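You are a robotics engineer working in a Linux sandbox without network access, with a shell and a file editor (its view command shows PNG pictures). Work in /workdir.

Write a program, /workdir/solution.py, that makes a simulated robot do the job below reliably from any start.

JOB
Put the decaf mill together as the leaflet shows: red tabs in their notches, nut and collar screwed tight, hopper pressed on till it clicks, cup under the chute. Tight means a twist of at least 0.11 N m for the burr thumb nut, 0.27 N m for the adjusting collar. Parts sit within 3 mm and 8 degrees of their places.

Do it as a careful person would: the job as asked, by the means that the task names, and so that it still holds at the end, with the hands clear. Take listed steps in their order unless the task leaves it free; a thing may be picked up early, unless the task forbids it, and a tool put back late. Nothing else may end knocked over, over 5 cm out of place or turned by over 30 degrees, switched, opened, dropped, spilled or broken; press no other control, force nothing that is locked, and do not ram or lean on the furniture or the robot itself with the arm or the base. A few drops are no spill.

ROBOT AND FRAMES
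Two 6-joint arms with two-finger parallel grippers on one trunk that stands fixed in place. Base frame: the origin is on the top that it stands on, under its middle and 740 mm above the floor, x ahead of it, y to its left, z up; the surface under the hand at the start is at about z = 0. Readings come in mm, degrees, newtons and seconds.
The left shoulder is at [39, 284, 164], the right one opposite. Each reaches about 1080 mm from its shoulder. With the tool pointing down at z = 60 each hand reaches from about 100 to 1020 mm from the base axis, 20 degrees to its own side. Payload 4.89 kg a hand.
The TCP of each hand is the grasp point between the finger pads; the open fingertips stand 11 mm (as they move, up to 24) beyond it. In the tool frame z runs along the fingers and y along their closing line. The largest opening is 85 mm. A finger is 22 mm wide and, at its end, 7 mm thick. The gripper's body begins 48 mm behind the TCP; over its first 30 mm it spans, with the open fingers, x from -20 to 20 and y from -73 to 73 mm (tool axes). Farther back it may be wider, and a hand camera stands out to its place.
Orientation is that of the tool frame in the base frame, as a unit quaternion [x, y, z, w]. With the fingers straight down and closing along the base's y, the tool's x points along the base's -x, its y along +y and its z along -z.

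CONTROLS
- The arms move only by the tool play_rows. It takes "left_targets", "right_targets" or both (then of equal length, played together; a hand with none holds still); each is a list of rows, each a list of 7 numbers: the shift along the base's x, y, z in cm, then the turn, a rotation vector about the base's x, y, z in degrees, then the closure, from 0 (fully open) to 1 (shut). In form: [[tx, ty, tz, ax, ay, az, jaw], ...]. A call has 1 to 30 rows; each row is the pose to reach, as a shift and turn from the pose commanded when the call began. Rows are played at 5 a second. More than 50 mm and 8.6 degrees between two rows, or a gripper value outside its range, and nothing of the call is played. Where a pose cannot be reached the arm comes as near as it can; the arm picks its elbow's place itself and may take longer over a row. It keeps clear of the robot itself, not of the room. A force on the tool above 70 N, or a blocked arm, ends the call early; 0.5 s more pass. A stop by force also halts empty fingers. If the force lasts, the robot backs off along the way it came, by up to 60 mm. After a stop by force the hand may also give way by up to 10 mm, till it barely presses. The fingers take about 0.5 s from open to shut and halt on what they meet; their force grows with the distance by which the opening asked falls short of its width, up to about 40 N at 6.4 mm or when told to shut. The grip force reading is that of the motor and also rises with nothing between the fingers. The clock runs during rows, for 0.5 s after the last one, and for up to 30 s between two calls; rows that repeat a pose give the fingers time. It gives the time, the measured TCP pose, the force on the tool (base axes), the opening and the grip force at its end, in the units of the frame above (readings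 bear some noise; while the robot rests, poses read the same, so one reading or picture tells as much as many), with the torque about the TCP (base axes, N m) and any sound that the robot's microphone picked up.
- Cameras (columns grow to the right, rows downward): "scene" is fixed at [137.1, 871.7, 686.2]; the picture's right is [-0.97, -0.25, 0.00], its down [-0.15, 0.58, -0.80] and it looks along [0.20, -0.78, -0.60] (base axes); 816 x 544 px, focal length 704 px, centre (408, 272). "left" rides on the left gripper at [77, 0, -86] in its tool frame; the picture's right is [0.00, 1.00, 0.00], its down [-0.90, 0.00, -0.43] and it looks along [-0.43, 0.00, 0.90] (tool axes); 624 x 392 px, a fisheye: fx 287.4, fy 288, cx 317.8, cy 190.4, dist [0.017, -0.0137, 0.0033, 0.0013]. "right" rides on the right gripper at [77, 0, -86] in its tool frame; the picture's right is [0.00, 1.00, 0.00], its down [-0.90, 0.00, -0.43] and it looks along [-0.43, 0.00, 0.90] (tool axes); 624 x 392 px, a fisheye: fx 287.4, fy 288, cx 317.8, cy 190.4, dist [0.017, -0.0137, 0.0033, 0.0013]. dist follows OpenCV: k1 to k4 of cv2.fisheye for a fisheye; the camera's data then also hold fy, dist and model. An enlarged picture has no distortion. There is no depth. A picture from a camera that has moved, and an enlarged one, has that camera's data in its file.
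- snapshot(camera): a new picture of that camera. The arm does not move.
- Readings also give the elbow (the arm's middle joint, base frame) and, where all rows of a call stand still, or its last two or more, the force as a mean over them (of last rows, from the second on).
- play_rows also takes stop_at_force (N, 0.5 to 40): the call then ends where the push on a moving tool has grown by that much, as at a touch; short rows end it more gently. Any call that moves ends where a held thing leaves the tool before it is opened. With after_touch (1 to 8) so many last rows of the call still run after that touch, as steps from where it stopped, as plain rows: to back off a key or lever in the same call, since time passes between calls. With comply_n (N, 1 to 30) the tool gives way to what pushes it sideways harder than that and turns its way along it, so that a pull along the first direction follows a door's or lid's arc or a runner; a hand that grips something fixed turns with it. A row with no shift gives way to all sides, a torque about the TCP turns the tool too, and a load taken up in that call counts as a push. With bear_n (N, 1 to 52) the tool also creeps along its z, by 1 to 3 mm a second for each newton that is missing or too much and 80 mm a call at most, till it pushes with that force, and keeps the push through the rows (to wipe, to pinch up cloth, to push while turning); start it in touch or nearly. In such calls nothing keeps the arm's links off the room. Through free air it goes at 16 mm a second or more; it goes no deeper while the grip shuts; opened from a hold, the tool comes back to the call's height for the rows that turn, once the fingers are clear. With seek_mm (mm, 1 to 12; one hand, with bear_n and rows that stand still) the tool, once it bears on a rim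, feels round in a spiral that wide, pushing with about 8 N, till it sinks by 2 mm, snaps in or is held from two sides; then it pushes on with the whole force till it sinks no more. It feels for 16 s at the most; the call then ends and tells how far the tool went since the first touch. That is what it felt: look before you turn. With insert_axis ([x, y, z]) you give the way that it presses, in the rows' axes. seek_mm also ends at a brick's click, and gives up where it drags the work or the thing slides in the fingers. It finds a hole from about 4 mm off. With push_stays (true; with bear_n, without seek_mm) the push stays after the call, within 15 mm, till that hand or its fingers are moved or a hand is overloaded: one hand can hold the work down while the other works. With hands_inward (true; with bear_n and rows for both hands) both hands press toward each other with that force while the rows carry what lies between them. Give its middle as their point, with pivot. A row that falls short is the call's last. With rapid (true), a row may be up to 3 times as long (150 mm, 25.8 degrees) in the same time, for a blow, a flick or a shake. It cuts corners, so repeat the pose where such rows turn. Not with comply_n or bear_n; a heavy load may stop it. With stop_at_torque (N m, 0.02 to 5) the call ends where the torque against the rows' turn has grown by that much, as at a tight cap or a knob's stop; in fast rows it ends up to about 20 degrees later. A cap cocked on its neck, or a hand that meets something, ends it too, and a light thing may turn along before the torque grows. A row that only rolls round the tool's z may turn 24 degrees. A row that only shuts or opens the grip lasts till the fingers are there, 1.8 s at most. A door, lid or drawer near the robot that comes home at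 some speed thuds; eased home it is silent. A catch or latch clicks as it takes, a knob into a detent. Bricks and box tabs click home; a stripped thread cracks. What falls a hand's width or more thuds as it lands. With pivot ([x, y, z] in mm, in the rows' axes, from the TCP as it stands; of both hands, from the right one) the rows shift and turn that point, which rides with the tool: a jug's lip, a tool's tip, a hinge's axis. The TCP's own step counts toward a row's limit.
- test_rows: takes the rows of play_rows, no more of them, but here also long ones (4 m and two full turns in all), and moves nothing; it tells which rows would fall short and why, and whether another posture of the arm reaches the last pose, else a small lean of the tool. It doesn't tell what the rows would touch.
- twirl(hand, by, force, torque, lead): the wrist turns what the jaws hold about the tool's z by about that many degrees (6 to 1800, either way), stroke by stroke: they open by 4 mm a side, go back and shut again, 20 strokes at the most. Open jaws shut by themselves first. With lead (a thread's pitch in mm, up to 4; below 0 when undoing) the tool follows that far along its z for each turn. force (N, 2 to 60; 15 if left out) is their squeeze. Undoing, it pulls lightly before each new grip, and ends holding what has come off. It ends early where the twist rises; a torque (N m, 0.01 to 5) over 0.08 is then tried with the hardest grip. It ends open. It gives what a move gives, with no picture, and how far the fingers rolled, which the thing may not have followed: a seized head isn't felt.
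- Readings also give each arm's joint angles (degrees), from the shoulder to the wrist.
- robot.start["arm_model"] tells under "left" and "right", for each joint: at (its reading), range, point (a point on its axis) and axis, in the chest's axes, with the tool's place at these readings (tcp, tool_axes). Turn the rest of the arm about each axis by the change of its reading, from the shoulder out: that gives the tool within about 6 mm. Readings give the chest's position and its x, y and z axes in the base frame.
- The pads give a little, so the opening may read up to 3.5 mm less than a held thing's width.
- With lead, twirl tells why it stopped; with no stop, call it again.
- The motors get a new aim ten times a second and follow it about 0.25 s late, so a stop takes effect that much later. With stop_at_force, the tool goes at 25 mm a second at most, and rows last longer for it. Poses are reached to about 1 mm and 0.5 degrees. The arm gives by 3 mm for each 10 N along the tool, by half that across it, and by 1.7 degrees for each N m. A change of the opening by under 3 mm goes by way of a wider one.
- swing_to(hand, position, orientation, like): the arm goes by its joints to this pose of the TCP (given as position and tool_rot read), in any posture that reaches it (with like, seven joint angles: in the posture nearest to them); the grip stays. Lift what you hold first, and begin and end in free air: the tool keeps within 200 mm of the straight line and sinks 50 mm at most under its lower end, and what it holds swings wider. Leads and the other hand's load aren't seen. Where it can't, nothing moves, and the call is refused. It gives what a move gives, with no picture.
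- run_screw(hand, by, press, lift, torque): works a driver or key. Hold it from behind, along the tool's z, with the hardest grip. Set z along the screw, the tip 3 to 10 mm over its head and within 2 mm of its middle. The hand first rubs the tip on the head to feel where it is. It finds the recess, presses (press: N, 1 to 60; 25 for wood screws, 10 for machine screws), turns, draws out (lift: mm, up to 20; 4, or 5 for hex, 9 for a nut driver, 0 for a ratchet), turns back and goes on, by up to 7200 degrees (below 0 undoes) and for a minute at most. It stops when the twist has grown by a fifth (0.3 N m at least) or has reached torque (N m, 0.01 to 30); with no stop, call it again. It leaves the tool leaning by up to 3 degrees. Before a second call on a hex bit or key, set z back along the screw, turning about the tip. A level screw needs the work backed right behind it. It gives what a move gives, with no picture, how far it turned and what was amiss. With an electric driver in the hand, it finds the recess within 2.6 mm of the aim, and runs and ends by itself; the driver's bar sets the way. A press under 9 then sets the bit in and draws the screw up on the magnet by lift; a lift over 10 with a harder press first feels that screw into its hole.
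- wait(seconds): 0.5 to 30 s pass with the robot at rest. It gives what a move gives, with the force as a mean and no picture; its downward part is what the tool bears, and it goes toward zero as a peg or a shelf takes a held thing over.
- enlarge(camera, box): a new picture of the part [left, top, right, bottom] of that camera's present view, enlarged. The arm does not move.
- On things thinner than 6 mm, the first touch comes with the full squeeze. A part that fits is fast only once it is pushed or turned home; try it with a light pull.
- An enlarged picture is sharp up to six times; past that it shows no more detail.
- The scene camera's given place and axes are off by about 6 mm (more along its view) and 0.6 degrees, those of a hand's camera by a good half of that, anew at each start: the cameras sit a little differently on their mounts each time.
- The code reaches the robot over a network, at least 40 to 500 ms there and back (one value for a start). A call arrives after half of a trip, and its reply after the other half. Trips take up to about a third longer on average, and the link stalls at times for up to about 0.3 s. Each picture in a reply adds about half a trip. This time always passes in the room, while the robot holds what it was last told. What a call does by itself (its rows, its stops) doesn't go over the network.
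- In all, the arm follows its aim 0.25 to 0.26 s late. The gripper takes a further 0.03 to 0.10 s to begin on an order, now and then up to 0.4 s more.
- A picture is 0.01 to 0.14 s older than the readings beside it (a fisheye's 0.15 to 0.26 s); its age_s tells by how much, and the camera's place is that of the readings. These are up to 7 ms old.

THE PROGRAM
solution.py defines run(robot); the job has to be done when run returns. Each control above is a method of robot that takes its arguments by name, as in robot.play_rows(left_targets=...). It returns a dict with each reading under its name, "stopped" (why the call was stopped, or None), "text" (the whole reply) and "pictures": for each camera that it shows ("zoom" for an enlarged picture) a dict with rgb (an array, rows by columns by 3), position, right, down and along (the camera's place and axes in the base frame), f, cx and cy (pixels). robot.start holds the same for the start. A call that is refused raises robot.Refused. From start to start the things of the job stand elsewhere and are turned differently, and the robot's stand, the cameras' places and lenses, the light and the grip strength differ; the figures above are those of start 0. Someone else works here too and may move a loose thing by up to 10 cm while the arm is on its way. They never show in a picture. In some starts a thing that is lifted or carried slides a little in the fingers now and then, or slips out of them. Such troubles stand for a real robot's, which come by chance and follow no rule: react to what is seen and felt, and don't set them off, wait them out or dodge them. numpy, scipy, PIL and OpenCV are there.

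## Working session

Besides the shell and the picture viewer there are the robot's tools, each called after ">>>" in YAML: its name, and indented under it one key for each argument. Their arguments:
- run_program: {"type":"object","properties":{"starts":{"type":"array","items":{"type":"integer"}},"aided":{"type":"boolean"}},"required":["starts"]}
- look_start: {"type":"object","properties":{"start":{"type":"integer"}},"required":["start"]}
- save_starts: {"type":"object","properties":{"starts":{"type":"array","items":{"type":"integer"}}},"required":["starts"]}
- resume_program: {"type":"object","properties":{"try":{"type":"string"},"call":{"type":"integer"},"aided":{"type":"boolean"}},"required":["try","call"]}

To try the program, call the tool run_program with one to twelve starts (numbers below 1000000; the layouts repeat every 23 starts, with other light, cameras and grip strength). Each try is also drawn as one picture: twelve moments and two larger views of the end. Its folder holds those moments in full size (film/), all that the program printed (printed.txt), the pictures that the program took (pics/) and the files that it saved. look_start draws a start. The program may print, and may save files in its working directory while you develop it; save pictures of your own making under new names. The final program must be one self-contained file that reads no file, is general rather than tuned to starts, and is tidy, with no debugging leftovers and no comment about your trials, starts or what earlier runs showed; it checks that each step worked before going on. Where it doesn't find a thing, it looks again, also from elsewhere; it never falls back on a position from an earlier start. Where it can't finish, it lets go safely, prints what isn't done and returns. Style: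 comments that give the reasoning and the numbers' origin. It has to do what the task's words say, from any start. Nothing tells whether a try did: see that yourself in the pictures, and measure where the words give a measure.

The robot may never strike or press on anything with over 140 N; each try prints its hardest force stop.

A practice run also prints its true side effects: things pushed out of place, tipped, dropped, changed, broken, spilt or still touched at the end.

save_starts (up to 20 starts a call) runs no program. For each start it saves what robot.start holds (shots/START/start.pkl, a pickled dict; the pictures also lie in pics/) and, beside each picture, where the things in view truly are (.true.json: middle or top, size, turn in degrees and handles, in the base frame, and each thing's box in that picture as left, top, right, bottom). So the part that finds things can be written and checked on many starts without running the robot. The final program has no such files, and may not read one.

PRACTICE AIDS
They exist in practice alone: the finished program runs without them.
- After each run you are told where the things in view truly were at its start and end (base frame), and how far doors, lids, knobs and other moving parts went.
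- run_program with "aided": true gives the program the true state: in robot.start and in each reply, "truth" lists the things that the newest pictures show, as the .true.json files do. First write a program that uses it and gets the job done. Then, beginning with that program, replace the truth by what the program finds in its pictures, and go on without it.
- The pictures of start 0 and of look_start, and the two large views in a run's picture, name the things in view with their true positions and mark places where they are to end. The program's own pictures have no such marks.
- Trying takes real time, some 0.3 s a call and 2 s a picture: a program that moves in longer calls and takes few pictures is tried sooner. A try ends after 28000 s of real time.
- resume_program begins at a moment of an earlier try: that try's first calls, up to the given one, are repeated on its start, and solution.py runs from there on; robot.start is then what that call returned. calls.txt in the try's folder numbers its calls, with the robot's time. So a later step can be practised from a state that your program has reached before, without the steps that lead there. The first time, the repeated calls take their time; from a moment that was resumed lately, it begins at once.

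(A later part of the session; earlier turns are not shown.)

```bash
cd /workdir; cat src/6_scene.py
```

```text
# ---------------------------------------------------------------------------------------------
# The scene: where things are, and the looking that finds it out.
# ---------------------------------------------------------------------------------------------

STANDING = 40  # degrees; on the edge of a board a part that stands leans by up to 30
EVERY_WAY = directions(range(0, 181, 10), 11)


def upright(yaw):
    """The tool pointing down, rolled by `yaw` about the vertical."""
    return turn(yaw * Z) @ DOWN


def corners(pose, box):
    return pose(list(itertools.product(*zip(*box))))


def any_way(part):
    """About how a part can come to rest on the table, in steps that move its ends by 12 mm at most."""
    return directions((0, 25, 70, 92, 115, 155, 180), min(700 / part.shape.span, 28))


def sharpened(pictures, part, pose, levels, bonus):
    """Score and pose of the best match within 6 mm and 30 degrees of a coarse one, on one of these levels."""
    near = [axis for axis in EVERY_WAY if angle(axis, pose.axis) < 31]
    places = np.vstack([grid(pose(part.middle) * [1, 1, 0] + level * Z, 6, 2) for level in levels])
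    return best_places(pictures, part.shape, map(part.shape.resting, near), places, 1.5, bonus=bonus)[0]


class Scene:
    CRUISE = 95  # height of all travel: the tallest loose part, askew on a board, reaches 88

    def __init__(self, rig):
        self.rig = rig
        self.at = {}  # name: pose of the foot of each loose part
        self.fitted = []  # names of the parts that are in their places
        self.mill, self.leaflet, self.boards = None, None, []
        self.calibrated = set()
        self.table_tone = {}  # hand: the bare table as that camera sees it
        self.finds = []  # the places where searches ended
        self.first_look = []  # pictures of the table before anything was touched
        # Till the room has been seen, the hands go no lower and no farther ahead than they start.
        starts = np.array([rig.tool(hand).p for hand in HANDS])
        rig.floor = starts[:, 2].min() - 30
        rig.fence(starts[:, 0].max() + 70)

    # --- bookkeeping

    def note(self, name, pose):
        self.at[name] = pose
        self.rig.room[name] = [drum(pose, PARTS[name].shape.radius, PARTS[name].shape.height)]

    def forget(self, name):
        self.at.pop(name, None)
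        self.rig.room.pop(name, None)

    def note_mill(self, pose):
        self.mill = Pose(pose.p * [1, 1, 0], turn(heading(pose.R[:, 0]) * Z))
        self.rig.room["mill"] = [Block(self.mill, *box) for box in (PLATE, BODY, CHUTE)]
        self.rig.room["stack"] = [drum(self.mill, 28, 136), drum(self.mill, 4, 167)] + [
            drum(self.place_of(name), PARTS[name].shape.radius, PARTS[name].shape.height) for name in self.fitted]

    def place_of(self, name):
        return self.mill @ Pose((HOLDER * (name == "cup"), 0, PARTS[name].seat))

    def top(self):
        return max([167] + [PARTS[name].seat + PARTS[name].shape.height for name in self.fitted])

    def slabs(self):
        """The flat things that a part can stand on, the table first."""
        return ([Block(Pose(), (-2000, -2000, -500), (2000, 2000, 0))]
                + [Block(board, *BOARD_BOX) for board in self.boards] + [Block(self.mill, *PLATE)])

    def solids(self):
        """The slabs, the mill's body, and each section of what stands on that."""
        bounds = [(*np.min(section, axis=0), *np.max(section, axis=0)) for section in mill_shape(self.fitted).sections]
        return self.slabs() + [Block(self.mill, *BODY)] + [drum(self.mill, radius, top, foot, bore)
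                                                           for bore, foot, radius, top in bounds]

    def on_ground(self, places):
        """The places, each at the height of what lies under it."""
        level = places * [1, 1, 0]
        heights = [np.where(slab.distance(level + Z) < 0, 2 * slab.half[2], 0) for slab in self.slabs()[1:]]
        return level + np.max(heights, axis=0)[:, None] * Z

    # --- the whole table

    def overview(self, shift):
        """Eight pictures that cover the table from the robot's feet to the wall, most of it from
        two sides; the robot itself is blanked in them."""
        rig, pictures = self.rig, []
        ball = unit(corners(Pose(), ((-1, -1, -1), (1, 1, 1))).tolist() + [*np.eye(3), *-np.eye(3)])
        for hand, x, pitch in (("left", 440, -5), ("right", 440, -5), ("right", 300, 20), ("left", 300, 20)):
            rig.open_wide(hand)
            rig.travel(hand, Pose(np.add((x, 170, 380), shift) * MIRROR[hand], turn(pitch * Y) @ DOWN))
            for left in (98, 298):
                picture = rig.enlarge(hand, (left, 0, left + 240, 240))
                for block in MAST[:3] + FEET:
                    picture.blank(corners(block.local.inverse(), block.half * [[-0.8, -0.8, -1], [0.8, 0.8, 1]]))
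                for box in finger_boxes(picture.gap):
                    picture.blank(corners(picture.tool, box))
                for arm in HANDS:
                    centres, radii, link = arm_balls(arm, rig.joints(arm), hand_balls(85))
                    for centre, radius in itertools.compress(zip(centres[0], radii), (link < 3) | (arm != hand)):
                        picture.blank(centre + 0.9 * radius * ball)
                pictures.append(picture)
        return pictures

    def survey(self, shift, wanted, fallen):
        """Find all that there is; gives the poses that the wanted part may have, the likeliest first."""
        pictures = self.overview(shift)
        if not (self.find_leaflet(pictures) and self.find_mill(pictures, (330, 0, 0), (300, 420))):
            return []
        self.find_boards(pictures)
        for hand in HANDS:
            if hand not in self.calibrated:
                self.calibrate(hand)
        self.first_look = self.first_look or pictures
        return self.find_parts(pictures, wanted, fallen or any(shift), self.first_look if fallen else [])

    def chances(self, name, fallen, at_mill):
        """Poses that a part may have, the likeliest first, looking from ever new places.

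        One that has `fallen` may lie any way up; one lost `at_mill` is first sought on the mill."""
        last_seen = [self.at[name]] if name in self.at else []
        if at_mill and not last_seen:
            yield from self.find_on_mill(name)
        for shift in ((0, 0, 0), (-40, 90, 20), (-60, -80, 40)):
            found = self.survey(shift, name, fallen)
            if self.mill:
                yield from last_seen * (not any(shift)) + found[:5]
                yield from self.find_on_mill(name)

    def seek(self, name, fallen, at_mill):
        """Look over the table afresh and find a part, checking each chance from close by.

        Where two finds in a row have led to nothing, something else may look like it: that
        place is passed over for once."""
        doubted = len(self.finds) > 1 and norm(self.finds[-1] - self.finds[-2]) < 8
        passed, self.finds = (self.finds[-1:], []) if doubted else ([], self.finds)
        for pose in self.chances(name, fallen, at_mill):
            self.note(name, pose)
            with contextlib.suppress(Trouble):
                self.examine(HANDS[int(pose.p[1] < 0)], name)
                if all(norm(self.at[name].p - place) > 8 for place in passed):
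                    self.finds.append(self.at[name].p)
                    return
            self.forget(name)
        missing = "leaflet" if self.leaflet is None else "mill" if self.mill is None else PARTS[name].title
        raise Unseen(f"the {missing} is nowhere to be seen")

    def find_leaflet(self, pictures):
        places = grid((480, 100, 0), (220, 400), 8)
        score, pose = best_places(pictures, LEAFLET, spun(range(-12, 13, 3)), places, 5)[0]
        if score > 0.35:
            self.leaflet = pose
            self.rig.room["leaflet"] = [Block(pose @ FACE, *FACE_BOX)]
            self.rig.fence(pose.p[0] + 205)  # the easel is 195 deep, and the wall is behind it
        return self.leaflet is not None

    def find_mill(self, pictures, middle, reach):
        """The round seat gives the place, whichever way the mill is turned; its outline the turn."""
        whole = mill_shape(self.fitted, outline=True)
        spots = best_places(pictures, mill_shape(self.fitted), [Pose()], grid(middle, reach, 4), 2.5, count=2)
        score, pose = max((best_places(pictures, whole, spun(range(0, 360, 5)), grid(spot.p, 4, 4), 3)[0]
                           for _, spot in spots), key=lambda match: match[0])
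        if score < 0.33:
            return False
        pose = fit(pictures, whole, pose, [5, 5, 0.1, 0.01, 0.01, 4], (4, 2, 1)).pose
        # Unless it has been moved, its place is better known from close by.
        if self.mill is None or max(norm(pose(x * X) - self.mill(x * X)) for x in (0, HOLDER)) > 6:
            self.note_mill(pose)
        self.rig.floor = self.CRUISE
        return True

    def find_boards(self, pictures):
        matches = best_places(pictures, BOARD, spun(range(-12, 13, 3)), grid((330, 0, 0), (240, 440), 8), 5, 2, 180)
        self.boards = [fit(pictures, BOARD, pose, [8, 8, 0.1, 0.01, 0.01, 3], (8, 4, 2)).pose
                       for score, pose in matches if score > 0.45]

    def likeness(self, pictures, name, points):
        """How far (0 to 0.6) the pictures show the part's colour, for each of several sets of points."""
        part, total, seen = PARTS[name], 0, 0.3
        for picture in pictures:
            pixels = picture.project(points)[0]
            shown = sample(picture.open, pixels) * np.all((pixels > 0) & (pixels < picture.size), axis=-1)
            off = (tone(sample(picture.rgb, pixels)) - self.table_tone[picture.hand] - part.tone) / part.tone_spread
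            total += np.mean(shown * np.exp(-0.5 * np.sum(off ** 2, axis=-1)), axis=-1)
            seen += shown.mean(axis=-1)
        return 0.6 * total / seen

    def find_parts(self, pictures, wanted, lying, before):
        """Note where the loose parts stand; the wanted one may also be `lying`.

        Among so many attitudes some always fit a corner of the mill or of a board, so edges that
        are also in pictures from `before` its fall do not count."""
        for picture in pictures:
            picture.blank(corners(self.leaflet @ FACE, ((0, -210, 0), (305, 210, 0))))
            for box in (BODY, CHUTE, ((-30, -30, 125), (30, 30, self.top() - 20))):
                picture.blank(corners(self.mill, box))
        places = self.on_ground(grid((290, 0, 0), (360, 520), 4))
        places = places[np.min([block.distance(places + Z) for block in MAST + FEET + [Block(self.mill, *BODY)]], axis=0) > 0]
        bare = places[places[:, 2] == 0][::7]
        for hand in HANDS:
            self.table_tone[hand] = np.median(np.vstack([
                tone(picture.colours(bare[picture.shows(bare) & (sample(picture.open, picture.project(bare)[0]) > 0)]))
                for picture in pictures if picture.hand == hand]), axis=0)
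        matches = [match for name in PARTS if name not in self.fitted for match in self.matches(pictures, name, [Z], places)]
        if lying:  # a small part can then look like a piece of a larger one: leave those out
            self.allot([match for match in matches if match[0] != wanted])
            for name, pose in self.at.items():
                apart = np.linalg.norm((places - pose(PARTS[name].middle))[:, :2], axis=1)
                places = places[apart > PARTS[name].shape.radius + 0.7 * PARTS[wanted].shape.radius]
            matches += self.matches(pictures, wanted, any_way(PARTS[wanted]), places, before)
        for picture in self.first_look:
            picture.shed()
        return [pose for name, pose in self.allot(matches) if name == wanted]

    def matches(self, pictures, name, axes, places, before=()):
        """A part's name, score and pose for its four best matches with its axis about one of these ways."""
        part = PARTS[name]

        def bonus(R, spots):  # its colour says little where the ground round it has that colour too
            around = (spots[:, None] + R @ part.middle) * [1, 1, 0] + circle(part.shape.span + 5, 0, 10)
            return (self.likeness(pictures, name, spots[:, None] + part.skin @ R.T) - self.likeness(pictures, name, around) / 2
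                    - np.maximum(scan(before, part.shape, R, spots, 2), 0))

        for _, pose in best_places(pictures, part.shape, map(part.shape.resting, axes), places, 2.5, 4, 30, bonus):
            level, board = self.on_ground(pose(part.middle)[None])[0, 2], BOARD_BOX[1][2]
            yield name, *sharpened(pictures, part, pose, (max(level - board, 0), max(level, board)), bonus)

    def allot(self, matches):
        """Note each part at its best match. The surest go first, and no two parts can be in one
        place; gives the names and poses of all matches that remain possible."""
        possible = []
        for name in PARTS:
            self.forget(name)
        for name, score, pose in sorted(matches, key=lambda match: -match[1]):
            rivals = list(self.at.items()) + [match for match in possible if match[0] == name]
            taken = any(norm((pose(PARTS[name].middle) - place(PARTS[rival].middle))[:2])
                        < 0.7 * (PARTS[name].shape.radius + PARTS[rival].shape.radius) for rival, place in rivals)
            if score > 0.42 and not taken:
                possible.append((name, pose))
                if name not in self.at:
                    self.note(name, pose)
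        return possible

    # --- close looks

    def viewpoints(self, hand, points, distances, pitches, ignore, off_axis=()):
        """Tool poses that the arm can take to see the points, each with the share in plain view."""
        rig = self.rig
        views = [rig.aiming(hand, points.mean(axis=0), upright(yaw) @ turn(pitch * Y), distance, *off_axis)
                 for yaw in range(0, 360, 20) for pitch in pitches for distance in distances]
        views = list(itertools.compress(views, rig.rate(hand, views, partner=False) > rig.ROOMY + 2))
        if not views:
            raise Trouble(f"the {hand} camera cannot get a view")
        blocks = [block for name, some in rig.room.items() if name not in ignore for block in some] + MAST + FEET
        eyes = np.array([view(rig.camera[hand].p) for view in views])[:, None]
        hidden = [hidden_by([(-block.half, block.half)], block.local(points + 0 * eyes), block.local(eyes))
                  for block in blocks]
        return views, 1 - np.any(hidden, axis=0).mean(axis=1)

    def pictures_of(self, hand, points, radius, ignore, pitches=(0, -18)):
        """One close picture after the other, each from a new side."""
        rig, middle, rays = self.rig, points.mean(axis=0), []
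        rig.open_wide(hand)
        views, plain = self.viewpoints(hand, points, (180, 215, 250, 300), pitches, ignore)
        eyes = np.array([view(rig.camera[hand].p) for view in views]) - middle
        while True:
            novelty = [min([45] + [angle(eye, ray) for ray in rays]) / 45 for eye in eyes]
            best = np.argmax(3 * plain + 2 * np.array(novelty) - np.linalg.norm(eyes, axis=1) / 150
                             - rig.effort(hand, views) / 250)
            rig.travel(hand, views[best])
            rays.append(eyes[best])
            yield rig.photo(hand, middle, radius)

    def calibrate(self, hand):
        """Find a camera's true mount: the one with which views of the seat agree. They are taken
        from all sides, from near and far, and with the seat in the middle or far off to a side."""
        rig, shape, fits = self.rig, mill_shape(), []
        point = self.mill(148 * Z)
        rig.open_wide(hand)
        for roll, pitch, distance, *off_axis in ((0, 25, 340), (0, 0, 150), (100, 5, 270, 12, 30), (100, 0, 190),
                                                 (0, -20, 190), (-100, 0, 190), (-100, 5, 270, 12, -30)):
            views = self.viewpoints(hand, point[None], (distance, distance + 50), (pitch,), ("stack",), off_axis)[0]
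            rig.travel(hand, min(views, key=lambda view: abs(joints_for(hand, view)[5] - roll) + view.p[2] / 2))
            picture = rig.photo(hand, point, 42)
            # A picture alone puts the seat somewhere within the errors of the mount, most of all in depth.
            across, ray = grid((0, 0, 0), 15, 1.2) @ picture.eye.R.T, unit(point - picture.eye.p)
            fits.append(max((fit([picture], shape, best_places([picture], shape, [self.mill], across + depth * ray, 1)[0][1],
                                 [5, 5, 5, 0.01, 0.01, 2], (1.5, 1, 0.6)) for depth in range(-18, 19, 6)),
                            key=lambda found: found.merit))
        matches, pose = [found.matches[0].settled(found.pose) for found in fits if found.support > 0.4], self.mill
        if len(matches) < 5:
            raise Trouble(f"the {hand} camera does not see the mill where it was")
        for _ in range(4):
            pose = improve(matches, pose, self.mill, [10, 10, 0.3, 0.01, 0.01, 2], 0.2, with_mount=True)
        found = fit([match.picture for match in matches], shape, pose, [2, 2, 1, 0.01, 0.01, 3], (1, 0.6))
        if found.support < 0.4:
            rig.mounts[hand] = Pose()
            raise Trouble(f"the {hand} camera's views of the mill do not agree")
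        self.note_mill(found.pose)
        self.calibrated.add(hand)

    def covers(self, pose):
        """What may hide a loose part at this pose: the mill, if the part is on it."""
        on_mill = pose.p[2] > 100 or norm((pose.p - self.place_of("cup").p)[:2]) < 45
        return [(mill_shape(self.fitted), self.mill)] if on_mill else []

    def believable(self, name, found):
        """Whether a fit has the part's colour, and rests on something without being sunk into it."""
        part, pose = PARTS[name], found.pose
        hull = pose(part.shape.hull)
        ground = min(block.distance(hull).min() for block in self.slabs() + [Block(self.mill, *BODY)])
        rest = min(block.distance(hull).min() for thing, blocks in self.rig.room.items() if thing != name for block in blocks)
        likeness = self.likeness([match.picture for match in found.matches], name, pose(part.skin))
        shaded = norm((pose.p - self.mill.p)[:2]) < 20 and part.tone[1] < 0  # within the mill's seat, greys mislead
        # The fainter a part's edges are, the more its colour has to tell.
        return ground > -5 and min(ground, rest) < 11 and (shaded or likeness * part.shape.clear > 0.028)

    def accept(self, name, found):
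        """Take a fit of a loose part as its place, if the pictures bear it out."""
        part, pose = PARTS[name], found.pose
        if found.support < 1.2 * part.shape.clear or not self.believable(name, found):
            self.forget(name)
            raise Trouble(f"the {part.title} is not where it was")
        if name == "seal" and pose.axis[2] < 0:  # it is the same both ways up
            pose = pose.turned(turn(180 * pose.R[:, 0]), pose(part.middle))
        if angle(pose.axis, Z) < 3.5:  # nothing here rests at so small a slant: it stands flat
            pose = pose.turned(swing(pose.axis, Z), pose(part.middle))
            level = min((0, BOARD_BOX[1][2], PLATE[1][2]), key=lambda z: abs(z - pose.p[2]))
            pose = pose.shifted(Z * (level - pose.p[2]) * (abs(level - pose.p[2]) < 3))
        self.note(name, pose)

    def rough_poses(self, pictures, name, guess):
        """The best matches of a part near a guess, which may be the wrong way up and some 20 mm off."""
        part = PARTS[name]
        low = guess.p[2] - part.shape.resting(guess.axis).p[2]
        slack = min(part.shape.span / 20, 1.2)  # blurred more, a small part's edges drown in its glints
        local = grid(guess(part.middle) * [1, 1, 0], 8 + part.shape.span / 3, 1.5 * slack)
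        places = np.vstack([local + z * Z for z in ((0, 7) if low < 11 else (low - 4, low, low + 4))])
        found = best_places(pictures, part.shape, map(part.shape.resting, EVERY_WAY), places, slack, 6 * len(pictures) - 6, 7)
        return [guess] + [pose for _, pose in found]

    def best_fit(self, pictures, name, poses):
        """The best close fit from these poses. A part's widest band looks the same both ways up, so
        the best one is also tried turned over about that."""
        part = PARTS[name]
        found = max((pin_down(pictures, part.shape, pose, self.covers(pose)) for pose in poses), key=lambda match: match.merit)
        flipped = found.pose.turned(turn(180 * found.pose.R[:, 0]), found.pose(part.waist))
        return max(found, pin_down(pictures, part.shape, flipped, self.covers(flipped)), key=lambda match: match.merit)

    def examine(self, hand, name):
        """Two close pictures of a loose part give its place and its attitude; the ring may take
        more, till a tab shows. Gives the pictures."""
        part, guess = PARTS[name], self.at[name]
        # If it lies the other way round than it seems to, it reaches out on the other side of its waist.
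        field = part.shape.span + 16 + norm(part.waist - part.middle) * (angle(guess.axis, Z) > STANDING)
        source = self.pictures_of(hand, guess(part.skin + Z), field, (name, "stack"), (-18,) if name == "ring" else (0, -18))
        pictures = [next(source)]
        for _ in range(3):  # a chance likeness does not last from other sides, and a true one grows
            pictures.append(next(source))
            found = self.best_fit(pictures, name, self.rough_poses(pictures, name, guess))
            if not 0.9 < found.support / part.shape.clear < 1.4:
                break
        self.accept(name, found)
        while name == "ring" and angle(self.at[name].axis, Z) < STANDING:
            turned = with_tabs_seen(pictures, self.at[name])
            if turned:
                self.note(name, turned)
                break
            if len(pictures) == 5:
                raise Trouble("the ring's red tabs do not show")
            pictures.append(next(source))
        return pictures

    def confirm(self, hand, name, pictures):
        """A last picture from just over the part: it must still be there, and is measured better."""
        part, pose = PARTS[name], self.at[name]
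        picture = self.rig.photo(hand, pose(part.middle), part.shape.span + 8)
        found = fit([picture], part.shape, pose, [1, 1, 1, 2, 2, 0.01], (1.5, 1, 0.6), self.covers(pose))
        if found.support >= part.shape.clear:
            found = fit(pictures + [picture], part.shape, pose, [2, 2, 2, 4, 4, 0.01], (1.2, 0.6), self.covers(pose))
        self.accept(name, found)

    def look_at_mill(self, hand):
        """Measure the mill again with the camera of the hand that is to work on it, as the two
        arms' readings differ by a millimetre. The wide picture gives its turn."""
        rig, seat = self.rig, mill_shape(self.fitted)
        pictures = [rig.photo(hand, self.mill(145 * Z), 45), rig.photo(hand, self.mill((35, 0, 50)), 130)]
        covers = [(PARTS[rig.held[hand][0]].shape, rig.tool(hand) @ rig.held[hand][1])]
        # Its many circles match in several places a millimetre or two apart, so try more than one.
        rough = [self.mill] + [pose for _, pose in best_places(pictures[:1], seat, [self.mill], grid((0, 0, 0), 9, 0.7), 0.6, 3, 1.3)]
        found = max((fit(pictures[:1], seat, pose, [1, 1, 0.1, 0.01, 0.01, 0.01], (1, 0.6), covers) for pose in rough),
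                    key=lambda match: match.support)
        if found.support < 0.3:
            raise Trouble("the mill is not where it was")
        turns = [fit(pictures[1:], OUTLINE, found.pose @ turned, [0.01] * 5 + [3], (3, 1.5, 0.8), covers)
                 for turned in spun((0, -3, 3, -7, 7))]
        best = max(turns, key=lambda match: match.support)
        self.note_mill(best.pose if best.support > 0.25 else found.pose)

    def look_at_holder(self, hand):
        """Measure the cup's place by the plate's edges round it, looking past the cup in the hand."""
        rig, place = self.rig, self.place_of("cup")
        points = place([(x, y, 2) for x in (0, 23, 46) for y in (-54, 0, 54)])
        views, plain = self.viewpoints(hand, points, (210, 250, 300), range(-30, 31, 15), (), (20,))
        heights = np.array([view.p[2] for view in views])
        tilts = np.array([angle((view @ rig.held[hand][1]).axis, Z) for view in views])
        rig.travel(hand, views[np.argmax(6 * plain - heights / 150 - tilts / 30 - rig.effort(hand, views) / 300)])
        picture = rig.photo(hand, place(10 * X), 80)
        covers = [(mill_shape(self.fitted), self.mill), (PARTS["cup"].shape, picture.tool @ rig.held[hand][1])]
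        rough = best_places([picture], APRON, [place @ turned for turned in spun(range(-4, 5))], grid((0, 0, 0), 8, 1), 1)[0][1]
        found = fit([picture], APRON, rough, [2, 2, 0.1, 0.01, 0.01, 1], (1.6, 1, 0.7), covers)
        if found.support < 0.3:
            raise Trouble("the mill is not where it was")
        self.note_mill(found.pose @ Pose(-HOLDER * X))

    def inspect(self, hand, name):
        """Look from aside at a part that has been let go of: does it sit in its place?

        Its height has been felt already; this shows that the fingers left it there. The mill may
        have been nudged meanwhile, so the part is judged against the mill in the same picture."""
        part, place = PARTS[name], self.place_of(name)
        picture = next(self.pictures_of(hand, place(part.skin + Z * part.middle), part.shape.span + 16, ("stack", name), (-12,)))
        stack, mill = mill_shape(self.fitted, outline=name == "cup"), self.mill
        if name != "cup":
            mill = best_places([picture], mill_shape(self.fitted + [name]), [mill], grid((0, 0, 0), 4, 0.8), 0.7)[0][1]
        nudged = mill @ self.mill.inverse() @ place
        found = fit([picture], part.shape, nudged, [0.7, 0.7, 1, 2, 2, 0.01], covers=[(stack, mill)])
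        off = min(norm(found.pose.p - pose.p) for pose in (place, nudged))
        return found.support > 0.9 * part.shape.clear and off < 2.6 and angle(found.pose.axis, Z) < 6

    def find_on_mill(self, name):
        """Look for a part on top of the mill, or for the cup on its plate; gives the poses that it may have."""
        part, place = PARTS[name], self.place_of(name)
        hand = HANDS[int(place.p[1] < 0)]
        source = self.pictures_of(hand, place(circle(30, 15, 10)), part.shape.span + 45, ("stack", name))
        pictures = [next(source), next(source)]
        heights = np.arange(part.seat, part.entry + 6, 4)
        centred = np.vstack([grid(place.p * [1, 1, 0] + z * Z, 12, 2) for z in heights])
        astray = np.vstack([grid(place.p * [1, 1, 0] + z * Z, 48, 3) for z in np.arange(min(125, part.seat), part.entry, 6)])
        rough = []

        def bonus(R, spots):
            return self.likeness(pictures, name, spots[:, None] + part.skin @ R.T)

        for axes, places in ((directions((0, 10, 20, 30), 11), centred), (directions(range(0, 181, 20), 20), astray)):
            for _, pose in best_places(pictures, part.shape, map(part.shape.resting, axes), places, 2, 3, 10, bonus):
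                level = pose.p[2] - part.shape.resting(pose.axis).p[2]
                rough += [pose, sharpened(pictures, part, pose, level + np.arange(-4, 5, 2), bonus)[1]]
        found = self.best_fit(pictures, name, rough)
        return [found.pose] if found.support > part.shape.clear and self.believable(name, found) else []


def with_tabs_seen(pictures, ring):
    """The ring's pose, turned so that its red tabs lie on its y axis; None if no picture shows one."""
    radius, height, width = TAB
    best = (0, 0)
    for picture in pictures:
        points = ring(circle(radius, height, 360))
        facing = np.sum(unit(picture.eye.p - points) * (circle(1, 0, 360) @ ring.R.T), axis=1)
        # Wood is warm too, but only on a tab does red stand far above green: by 0.4 to 0.8 here.
        red = np.max(np.log(picture.colours([points, points - 1.5 * ring.axis]) + 25) @ [1, -1.6, 0.6], axis=0)
        red = np.clip((red - np.median(red) - 0.12) / 0.12, 0, 1) * (facing > 0.12) * picture.shows(points)
        share = np.mean([np.roll(red, k) for k in range(-(width // 2), width // 2 + 1)], axis=0)
        middle = share.argmax()
        near = wrap(np.arange(360) - middle)
        if share[middle] > 0.7:  # of those that show a tab, the most frontal picture is the truest
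            best = max(best, (facing[middle], middle + np.average(near, weights=red * (np.abs(near) < width))))
    return ring @ Pose(R=turn(wrap(best[1] - 90, 180) * Z)) if best[0] else None
```

```bash
cd /workdir; cat src/2b_parts.py; cat dev/reach.py dev/par.sh dev/build.sh dev/drop2.py; ls runs | tail -30
```

```text
def tube(inner, outer, z0, z1):
    return [(inner, z0), (outer, z0), (outer, z1), (inner, z1)]


class Part:
    """shape:  as it stands on the table, the way up that it is fitted
    skin:   a circle (radius, z) within it, where its colour is read
    colour: its lightness and warmth against the table's (see `tone`), and their spreads
    grip:   height of the fingertips above its foot, and the opening that it then reads
    entry:  height of its foot above the table where it meets the close fit that guides it
    seat:   height of its foot above the table once it is on the mill"""

    def __init__(self, title, shape, skin, colour, grip, entry, seat):
        self.title, self.shape, self.entry, self.seat = title, shape, entry, seat
        self.skin = circle(*skin, count=10)
        self.tone, self.tone_spread = np.reshape(colour, (2, 2))
        self.tips, self.width = grip
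        self.middle = Z * shape.height / 2
        outline = shape.rims + [end for wall in shape.walls for end in (wall[:2], wall[2:])]
        widest = [z for radius, z in outline if radius > shape.radius - 1.2]
        self.waist = Z * (min(widest) + max(widest)) / 2  # the middle of its widest band


PARTS = {  # in the leaflet's order
    "sweeper": Part("grounds sweeper", Shape(
        [tube(4.3, 21.5, 0, 2.6), tube(4.3, 8, 0, 13.7)],
        [(21.6, 0.8), (21.6, 2.3), (8, 13.5), (4.35, 13.7), (5.5, 0)], [(8, 6, 8, 13.5)]),
        skin=(14, 1.5), colour=(0, -0.13, 0.25, 0.06), grip=(7.5, 15.7), entry=167, seat=125),
    "cone": Part("cone burr", Shape(
        [[(4.3, 0), (15, 0), (14, 9.5), (8.7, 18), (4.3, 18)]],
        [(15.1, 0.3), (8.7, 18), (4.35, 18), (4.35, 0)], [(15.1, 0, 14, 9.5), (14, 9.5, 8.7, 18)]),
        skin=(9, 7), colour=(-0.6, -0.18, 0.3, 0.09), grip=(3, 28), entry=167, seat=139),
    "nut": Part("burr thumb nut", Shape(
        [[(4.2, 0), (9.4, 0), (9.4, 11), (8, 13.2), (4, 14.4), (0, 14.6), (0, 11), (4.2, 11)]],
        [(9.4, 0.1), (9.1, 10.9), (7.9, 13.2), (4.3, 0)], [(9.4, 0, 9.4, 11)]),
        skin=(5, 7), colour=(-0.25, 0.55, 0.4, 0.15), grip=(3.5, 18.4), entry=167, seat=157),
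    "ring": Part("ring burr", Shape(
        [tube(17, 22.4, 0, 35.6), tube(17, 27.4, 5.6, 10.7)],
        [(22.3, 35.2), (16.9, 35.6), (27.4, 10.6), (27.4, 5.8), (22.3, 0.4), (16.9, 0)], [(22.4, 11, 22.4, 35)]),
        skin=(20, 20), colour=(-0.96, -0.15, 0.3, 0.1), grip=(18, 43.6), entry=136, seat=131),
    "collar": Part("adjusting collar", Shape(
        [tube(28.3, 29.9, 0, 17.6), tube(23, 29.9, 13.7, 17.6)],
        [(29.9, 17.4), (23, 17.5), (29.9, 0.3), (23, 13.7), (28.3, 0)], [(29.9, 0, 29.9, 17.4)]),
        skin=(27, 16), colour=(-0.05, -0.15, 0.45, 0.09), grip=(6, 59.4), entry=153, seat=129),
    "seal": Part("hopper seal", Shape(
        [tube(22.7, 27.5, 1, 8), tube(23.6, 26.6, 0, 9)],
        [(27.6, 7.8), (27.6, 0.8), (26.8, 9), (23.6, 9.1), (22.9, 1)], [(27.6, 1, 27.6, 8)]),
        skin=(24.6, 5), colour=(-0.5, 0.82, 0.35, 0.22), grip=(2.5, 53.5), entry=167, seat=147),
    "hopper": Part("small hopper", Shape(  # clear plastic: it hides nothing
        [], [(39.9, 71.7), (37.1, 71.6), (39.9, 37.8), (37.1, 37.8), (23.1, 13.7), (25.8, 0), (23.1, 0.3)],
        [(39.9, 38, 39.9, 72), (25.8, 14, 39.9, 38), (25.8, 0, 25.8, 14)]),
        skin=(31, 27), colour=(-0.55, 0.1, 0.2, 0.1), grip=(50, 79.5), entry=167, seat=156),
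    "lid": Part("small hopper lid", Shape(
        [tube(0, 36, 0, 7), tube(0, 41, 6.7, 9.2), tube(0, 11, 7, 26.5)],
        [(41.1, 9.1), (41.1, 7.4), (11, 25.6), (36, 0.5)], [(11, 9.5, 11, 25.6)]),
        skin=(25, 7), colour=(-0.9, -0.19, 0.35, 0.07), grip=(13, 22.4), entry=228, seat=221),
    "cup": Part("grounds cup", Shape(
        [tube(25.6, 27, 0, 55), tube(0, 27, 0, 1.6)],
        [(26.9, 55), (25.9, 55), (27.1, 1.6), (25.6, 1.6), (25.7, 0)], [(27.1, 1.5, 27.1, 55)]),
        skin=(26, 30), colour=(-0.42, -0.11, 0.28, 0.12), grip=(30, 53.2), entry=20, seat=14),
}
TAB = (27.5, 3.0, 17)  # the ring's two red tabs, on its y axis: radius, height, width in degrees

# The mill's frame: origin on the table under the shaft, x toward the chute, notches on the y axis.
PLATE, BODY = ((-60, -54.3, 0), (128, 54.3, 14)), ((-55, -50, 0), (45, 50, 125))
CHUTE = ((40, -13, 83), (77, 13, 121))
OUTLINE = Shape(  # the edges of plate and chute; those of the body are rounded
    lines=[((x, -48, z), (x, 48, z)) for x in (-60, 128) for z in (1, 13.2)]
    + [((x, s * 54.3, z), (x + 86, s * 54.3, z)) for x in (-54, 36) for s in (-1, 1) for z in (1, 13.2)]
    + [((46, s * 12.7, 119), (75.5, s * 12.7, 98)) for s in (-1, 1)] + [((75.5, -12, 98), (75.5, 12, 98))],
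    boxes=[np.add(box, [[0.5, 0.5, 0], [-0.5, -0.5, -1]]) for box in (PLATE, BODY)])
HOLDER = 82.0  # from the shaft to the middle of the cup's place, within a half-round ridge
RIDGE = 6  # its height; it leaves the cup 1.6 mm of play
# The plate's edges round the cup's place, seen from there.
APRON = Shape(lines=[((46, -48, z), (46, 48, z)) for z in (-13, -0.8)]
              + [((-36, s * 54.3, z), (40, s * 54.3, z)) for s in (-1, 1) for z in (-13, -0.8)],
              boxes=[((-140, -53.8, -13.5), (45.5, 53.8, -1))] + [np.subtract(box, (HOLDER, 0, 14)) for box in (BODY, CHUTE)])


def mill_shape(fitted=(), outline=False):
    """The burr seat and shaft with the parts now on them; with `outline` also plate and chute."""
    sections = [tube(23, 28, 124.8, 136.1), [(0, 125), (4, 125), (4, 165.8), (2.8, 167), (0, 167)]]
    rims, walls = [(23, 136.1), (27.95, 136.1), (2.85, 167), (28, 124.8)], [(4, 135, 4, 155)]
    lines = [((x, s * 23.2, 136.1), (x, s * 27.2, 136.1)) for x in (-5, 5) for s in (-1, 1)]
    for part in (PARTS[name] for name in fitted if name != "cup"):
        sections += [np.add(section, (0, part.seat)) for section in part.shape.sections]
        rims += [(radius, z + part.seat) for radius, z in part.shape.rims]
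        walls += [np.add(wall, (0, part.seat, 0, part.seat)) for wall in part.shape.walls]
    return Shape(sections, rims, walls, lines + OUTLINE.lines * outline, OUTLINE.boxes)


# The boards that most parts lie on, and the leaflet: an easel whose face, with its printed grid,
# leans back at 59 degrees from the middle of its lower edge.
BOARD_BOX = ((-125, -105, 0), (125, 105, 8))
BOARD = Shape(lines=[((s * 125, -100, 7), (s * 125, 100, 7)) for s in (-1, 1)]
              + [((-120, s * 105, 7), (120, s * 105, 7)) for s in (-1, 1)])
FACE, FACE_BOX = Pose(R=turn(-59 * Y)), ((0, -212, -165), (308, 212, 3))
LEAFLET = Shape(lines=[FACE([(up, -202, 0), (up, 202, 0)]) for up in (0, 8, 95, 183, 271)]
                + [FACE([(8, y, 0), (271, y, 0)]) for y in (-210, -202, -101, 0, 101, 202, 210)])

# which parts that rest against something can be gripped?  reach.py x k/n
exec(open('/workdir/dev/tp.py').read())
if os.environ.get('OLD'):
    for f in sorted(glob.glob(os.environ['OLD']+'/[5-7]*.py')): exec(open(f).read())
i,n=map(int,sys.argv[2].split('/'))
job=Job(FakeRobot()); sc=job.scene; rig=job.rig; rig.floor=95
sc.note_mill(Pose((358,2,0),turn(178*Z))); sc.leaflet=Pose((520,330,0)); rig.room['leaflet']=[Block(sc.leaflet@FACE,*FACE_BOX)]; rig.fence(725); sc.boards=[]
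Job.cup_route=lambda *a:(0,)
def dirn(b): return np.array([np.cos(np.radians(b)),np.sin(np.radians(b)),0])
spots=[(f'mast{b}',48*dirn(b),dirn(b)) for b in (0,-30,60,-90,120)]+[(f'foot{b}',np.array([60,-420,0])+74*dirn(b),dirn(b)) for b in (-30,0,45,90,130)]+[('easel',np.array([520,250,0]),-X),('wall',np.array([725,-200,0]),-X),('rwall',np.array([400,-680,0]),Y),
 ('side',sc.mill((0,54.3,0)),sc.mill.R[:,1]),('back',sc.mill((-60,0,0)),-sc.mill.R[:,0]),('chute',sc.mill((54,0,14)),sc.mill.R[:,0])]
cases=[('sweeper',0),('sweeper',180),('cone',0),('nut',0),('nut',90),('ring',0),('ring',100),('collar',0),('collar',180),('seal',0),('hopper',0),('hopper',70),('lid',0),('cup',0),('cup',90)]
if i==0: print(' '*8,*[f'{a[:4]}{b:<3}' for a,b in cases])
for tag,p,nrm in spots[i::n]:
    out=[]
    for name,t in cases:
        part=PARTS[name]; ax=turn(t*0.999*nrm)@Z; pose=part.shape.resting(ax); pose=pose.shifted(p+nrm*(0.5-np.min(pose(part.shape.hull)@nrm))); sc.note(name,pose)
        try: g=job.choose_grasp(name); out.append(f'{g.hand[0]}{angle((pose@g.local).axis,-Z):3.0f}   ')
        except Trouble: out.append('  -    ')
        sc.forget(name)
    print(f'{tag:8}',*out,flush=True)
#!/bin/bash
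# par.sh script glob [args]: two halves in parallel
export OMP_NUM_THREADS=1 OPENBLAS_NUM_THREADS=1; s=$1; g=$2; shift 2
python3 $s "$g" 0/2 "$@" > /tmp/o0 2>&1 & python3 $s "$g" 1/2 "$@" > /tmp/o1 2>&1; wait; cat /tmp/o0 /tmp/o1 | cut -c1-190
#!/bin/bash
cd /workdir; python3 - "$@" <<'P'
import glob,sys
fs=sorted(glob.glob('src/[0-7]*.py'))+sys.argv[1:]; t=[open(f).read().strip('\n') for f in fs]
open('solution.py','w').write(t[0]+'\n\n'+'\n\n\n'.join(t[1:]).replace('\n\n\n\n','\n\n\n')+'\n')
P
python3 -m py_compile solution.py

# practice: the whole job, with some parts let fall on purpose after the lift
_lift=Job.lift; DROPS={}
def lift(self):
    _lift(self); rig,scene,hand=self.rig,self.scene,self.hand; name=rig.held[hand][0]
    if not DROPS:
        rng=DROPS['rng']=np.random.default_rng(int(abs(rig.tool(other(hand)).p[0])*10+abs(rig.tool(hand).p[1])*1000))
        DROPS['todo']=set(map(str,rng.choice(list(PARTS),3,False,np.array([2,3,1,2,2,1,3,2,2])/18)))
    if name not in DROPS['todo'] or TR['clock']>1900 or angle((rig.tool(hand)@rig.held[hand][1]).axis,Z)>STANDING: return
    DROPS['todo'].discard(name); rng=DROPS['rng']; near=rng.random()<.6
    for _ in range(300):
        if near:
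            off=circle(rng.uniform(12,65),scene.top()+39,1,rng.uniform(0,7))[0]; goal=self.tool_for(off,rng.uniform(0,360)); mode=f'mill {off}'
        else:
            spot=np.array([rng.uniform(180,450),rng.uniform(-250,250),0]); tilt=rng.uniform(30,100)
            if min(b.distance(spot+5*Z) for b in MAST+FEET+sum(rig.room.values(),[]))<45: continue
            goal=Pose(spot+Z*rng.uniform(170,210),turn(rng.uniform(0,360)*Z)@turn(tilt*Y*rng.choice([-1,1]))@DOWN); mode=f'tilt {tilt:.0f} at {spot}'
        if rig.rate(hand,[goal],partner=False)[0]>16: break
    else: return
    rig.travel(hand,goal); log('##### DROP',name,mode); rig.grip(hand,85)
    raise Trouble('dropped on purpose')
Job.lift=lift
_take=Job.take
def take(self,name):
    t=TR['truth'].get(name); log('##### lies',name,t and (t['centre'],t['tilt']),'seen tilt %.0f'%angle(self.scene.at[name].axis,Z)); return _take(self,name)
Job.take=take
030_start73
030_start74
030_start78
030_start80
030_start82
030_start83
030_start87
030_start89
031_start100
031_start102
031_start104
031_start107
031_start109
031_start111
031_start114
031_start92
031_start93
031_start98
031_start99
032_start2300
032_start2302
032_start2304
032_start2306
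032_start2308
032_start2310
032_start2312
032_start2314
032_start2316
032_start2318
032_start2320
```

```bash
cd /workdir; cat dev/sl.sh dev/slips.py dev/tp.py dev/st.py dev/ev.sh
```

```text
#!/bin/bash
# sl.sh run from_pattern nlines [all]
f=/workdir/runs/$1/log.txt
if [ -z "$4" ]; then sed -n "/$2/,\$p" $f | grep -v 'make_way\|\. play.*gap [0-9.]* *$\|\. zoom\|> choose_grasp\|> press\|> goes_in\|> holds\|> confirm\|> look_\|> lift' | sed 's/ *head pan, tilt.*//; s/; the commanded pose.*//; s/stopped in row/row/; s/ truetilt/ tt/; s/ age 0//' | cut -c1-${W:-200} | head -$3
else sed -n "/$2/,\$p" $f | grep -v make_way | sed 's/; the commanded pose.*//; s/stopped in row/row/' | cut -c1-${W:-220} | head -$3; fi
import glob,re,sys
for f in sorted(glob.glob('/workdir/runs/0[23]*/log.txt')):
    L=open(f).read().split('\n'); t0=None; part=''; p0=''
    for i,l in enumerate(L):
        m=re.match(r'\s*(\d+)\s+([\d.]+) ( *)(.*)',l)
        if not m: continue
        s=m.group(4)
        if s.startswith('> take'): part=s.split()[2]
        if s.startswith('= held') and len(m.group(3))<=2 and 'sup' not in s: t0=float(m.group(2)); n0=int(m.group(1)); p0=re.search(r'foot (\[[^\]]*\])',s).group(1)
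        if 'left the tool' in s and s.startswith('.'):
            print(f.split('/')[-2],m.group(1),part,'dt %.1f'%(float(m.group(2))-t0),'calls',int(m.group(1))-n0,'from',p0,'at',re.search(r' p (\[[^\]]*\])',s).group(1),s.split(' p ')[0][:30],re.search(r'row \d+',s).group(0) if 'row ' in s else '')
# pictures of a tidy run
exec(open('/workdir/dev/st.py').read().split("if __name__")[0])
def tidy_pics(run,idx,hand='right'):
    fs=sorted(glob.glob(f'/workdir/runs/{run}/pics/*zoom.json'),key=lambda f:int(os.path.basename(f).split('_')[0])); rig=Rig(FakeRobot()); out=[]
    for k in idx:
        d=json.load(open(fs[k])); d['rgb']=cv2.imread(fs[k][:-4]+'png')[:,:,::-1].copy()
        out.append(Picture(d,hand,rig.mounts,camera_pose(d)@rig.camera[hand].inverse(),85))
    return out
def why_tool(job,g,tool,ignore):
    rig=job.rig; hand=g.hand; q=joints_for(hand,tool)
    if q is None: return 'unreachable'
    c,r,l=arm_balls(hand,q,hand_balls(g.opening)); out={}
    out['self']=rig._apart(c,r,l>=3,c,r+rig.SHY,l<=1)[0]; out['self2']=rig._apart(c,r,l==4,c,r,l==2)[0]
    out['floor']=(c[:,:,2]-r-np.where(r>8,8,-15))[:,l>1].min()
    for n,bs in [(f'mast{i}',[m]) for i,m in enumerate(MAST)]+[('feet',FEET)]+list(rig.room.items()):
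        if n not in ignore: out[n]=min((k.distance(c[:,l>0])-r[l>0]).min() for k in bs)
    side,_,_,palm=links(q)[:4]; out['steer']=(np.sum((palm-BASE)*np.cross(side,Z),axis=1)-70)[0]
    return {k:round(float(v)) for k,v in out.items() if v<8}
exec(open('/workdir/dev/tl.py').read())
def job_from(cp,joints,gaps=(85,85)):
    d=unflat(pickle.load(open(cp,'rb'))); job=Job(FakeRobot()); vars(job).update(d['job']); vars(job.rig).update(d['rig']); vars(job.scene).update(d['scene'])
    rig=job.rig; rig.now=dict(rig.now)
    for h,g in zip(HANDS,gaps):
        q=joints[h]; t=tool_at(h,q); rig.now[h+'_joint angles']=np.insert(q,2,0); rig.now[h+'_position']=t.p; rig.now[h+'_tool_rot']=Rotation.from_matrix(t.R).as_quat(); rig.now[h+'_finger_gap']=g
    return job
def why(rig,hand,q):
    c,r,l=arm_balls(hand,q,rig.carried(hand)); out={}
    out['self']=rig._apart(c,r,l>=3,c,r+rig.SHY,l<=1)[0]; out['self2']=rig._apart(c,r,l==4,c,r,l==2)[0]
    b,s,o=arm_balls(other(hand),rig.joints(other(hand)),rig.carried(other(hand))); out['other']=rig._apart(c,r+9*(l<=2),l>=0,b,s+18*(o<=2),o>=0)[0]
    out['floor']=(c[:,:,2]-r-rig.floor)[:,l>1].min()
    for n,bs in [('mast',MAST),('feet',FEET)]+list(rig.room.items()): out[n]=min((k.distance(c[:,l>0])-r[l>0]).min() for k in bs)
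    side,_,_,palm=links(q)[:4]; out['steer']=(np.sum((palm-BASE)*np.cross(side,Z),axis=1)-70)[0]
    return {k:round(float(v)) for k,v in out.items() if v<40}
if __name__=='__main__' and 'st.py' in sys.argv[0]:
  for run,cp,i in (('031_start92','cp_hopper991.pkl',302),('031_start99','cp_seal448.pkl',104)):
    ks=load(run); k=ks[i]; job=job_from(f'/workdir/runs/{run}/{cp}',k.joints); rig=job.rig
    print(run,k.joints,why(rig,'right',k.joints['right'])); print([ (q.i,q.joints['right']) for q in ks[i-6:i-1]])
    g=np.array([0.0,-25,100,75,90,0]); print('goal',why(rig,'right',g))
    for s in np.linspace(0,1,11): print(s.round(1),why(rig,'right',k.joints['right']*(1-s)+g*s))
    del ks
#!/bin/bash
# events of a traced run between two calls
awk -v a=${2:-0} -v b=${3:-99999} '$1+0>=a && $1+0<=b' /workdir/runs/$1/log.txt | grep -E "#####|= (left|right) local|Trouble|> set_down|> survey|MOVED|= (sweeper|cone|nut|ring|collar|seal|hopper|lid|cup) foot|> find_on_mill|= mill.*chances" | sed -E 's/ +/ /g; s/array//g; s/= mill.*chances/chances/; s/\[[0-9.]+s\]//; s/sup( [0-9.]+)* ([0-9.]+)/sup \2/' | awk '{k=$0; sub(/^ *[0-9]+ [0-9.]+ /,"",k); if(k!=p) print; p=k}' | cut -c1-${4:-150}
```

```bash
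cd /workdir; for d in runs/02[0-9]_* runs/03*; do n=$(grep -c "slipped out" $d/printed.txt 2>/dev/null); if [ "${n:-0}" -gt 0 ]; then echo "$d slips=$n :: $(grep -h "^[a-z].*slipped out" $d/printed.txt | cut -d: -f1 | tr '\n' ',') :: $(grep -hE "^(Not done|The mill is)" $d/printed.txt | cut -c1-60)"; fi; done; ls -d runs/02[0-9]_* runs/03* | wc -l
```

```text
runs/026_start8 slips=1 :: grounds cup, :: Not done: grounds cup
runs/028_start2 slips=4 :: adjusting collar,adjusting collar,hopper seal,grounds cup, :: The mill is put together.
runs/029_start54 slips=3 :: ring burr,adjusting collar,hopper seal, :: The mill is put together.
runs/029_start63 slips=1 :: burr thumb nut, :: The mill is put together.
runs/029_start64 slips=2 :: cone burr,adjusting collar, :: The mill is put together.
runs/029_start67 slips=1 :: small hopper lid, :: The mill is put together.
runs/031_start100 slips=2 :: hopper seal,small hopper, :: The mill is put together.
runs/031_start102 slips=4 :: burr thumb nut,small hopper,grounds cup,grounds cup, :: The mill is put together.
runs/031_start104 slips=2 :: grounds sweeper,grounds cup, :: The mill is put together.
runs/031_start109 slips=4 :: ring burr,adjusting collar,small hopper,small hopper, :: The mill is put together.
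runs/031_start114 slips=2 :: cone burr,grounds cup, :: The mill is put together.
runs/031_start92 slips=1 :: cone burr, :: Not done: small hopper, small hopper lid, grounds cup
runs/031_start93 slips=1 :: grounds cup, :: The mill is put together.
runs/031_start98 slips=4 :: burr thumb nut,burr thumb nut,burr thumb nut,burr thumb nut, :: Not done: burr thumb nut, ring burr, adjusting collar, hoppe
runs/032_start2304 slips=1 :: grounds sweeper, :: Not done: grounds sweeper, cone burr, burr thumb nut, ring b
runs/032_start2308 slips=4 :: adjusting collar,grounds cup,grounds cup,grounds cup, :: The mill is put together.
runs/032_start2316 slips=1 :: cone burr, :: The mill is put together.
runs/032_start2320 slips=3 :: cone burr,adjusting collar,grounds cup, :: 
95
```

```bash
cd /workdir; cat runs/032_start2320/printed.txt; ls runs/032_start2320 runs/032_start2320/film | head -30; ls runs/032_start2320/pics | wc -l; wc -l runs/032_start2320/calls.txt; grep -n -i "left the tool\|thud" runs/032_start2320/calls.txt | head; head -5 runs/032_start2320/calls.txt
```

```text
grounds sweeper: in place
cone burr: it slipped out of the fingers
cone burr: in place
burr thumb nut: in place
ring burr: in place
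adjusting collar: it slipped out of the fingers
adjusting collar: in place
hopper seal: in place
small hopper: in place
small hopper lid: in place
grounds cup: it slipped out of the fingers
grounds cup: the grounds cup is nowhere to be seen
runs/032_start2320:
pics
printed.txt
solution.py
380ls: cannot access 'runs/032_start2320/film': No such file or directory
wc: runs/032_start2320/calls.txt: No such file or directory
grep: runs/032_start2320/calls.txt: No such file or directory
head: cannot open 'runs/032_start2320/calls.txt' for reading: No such file or directory
```

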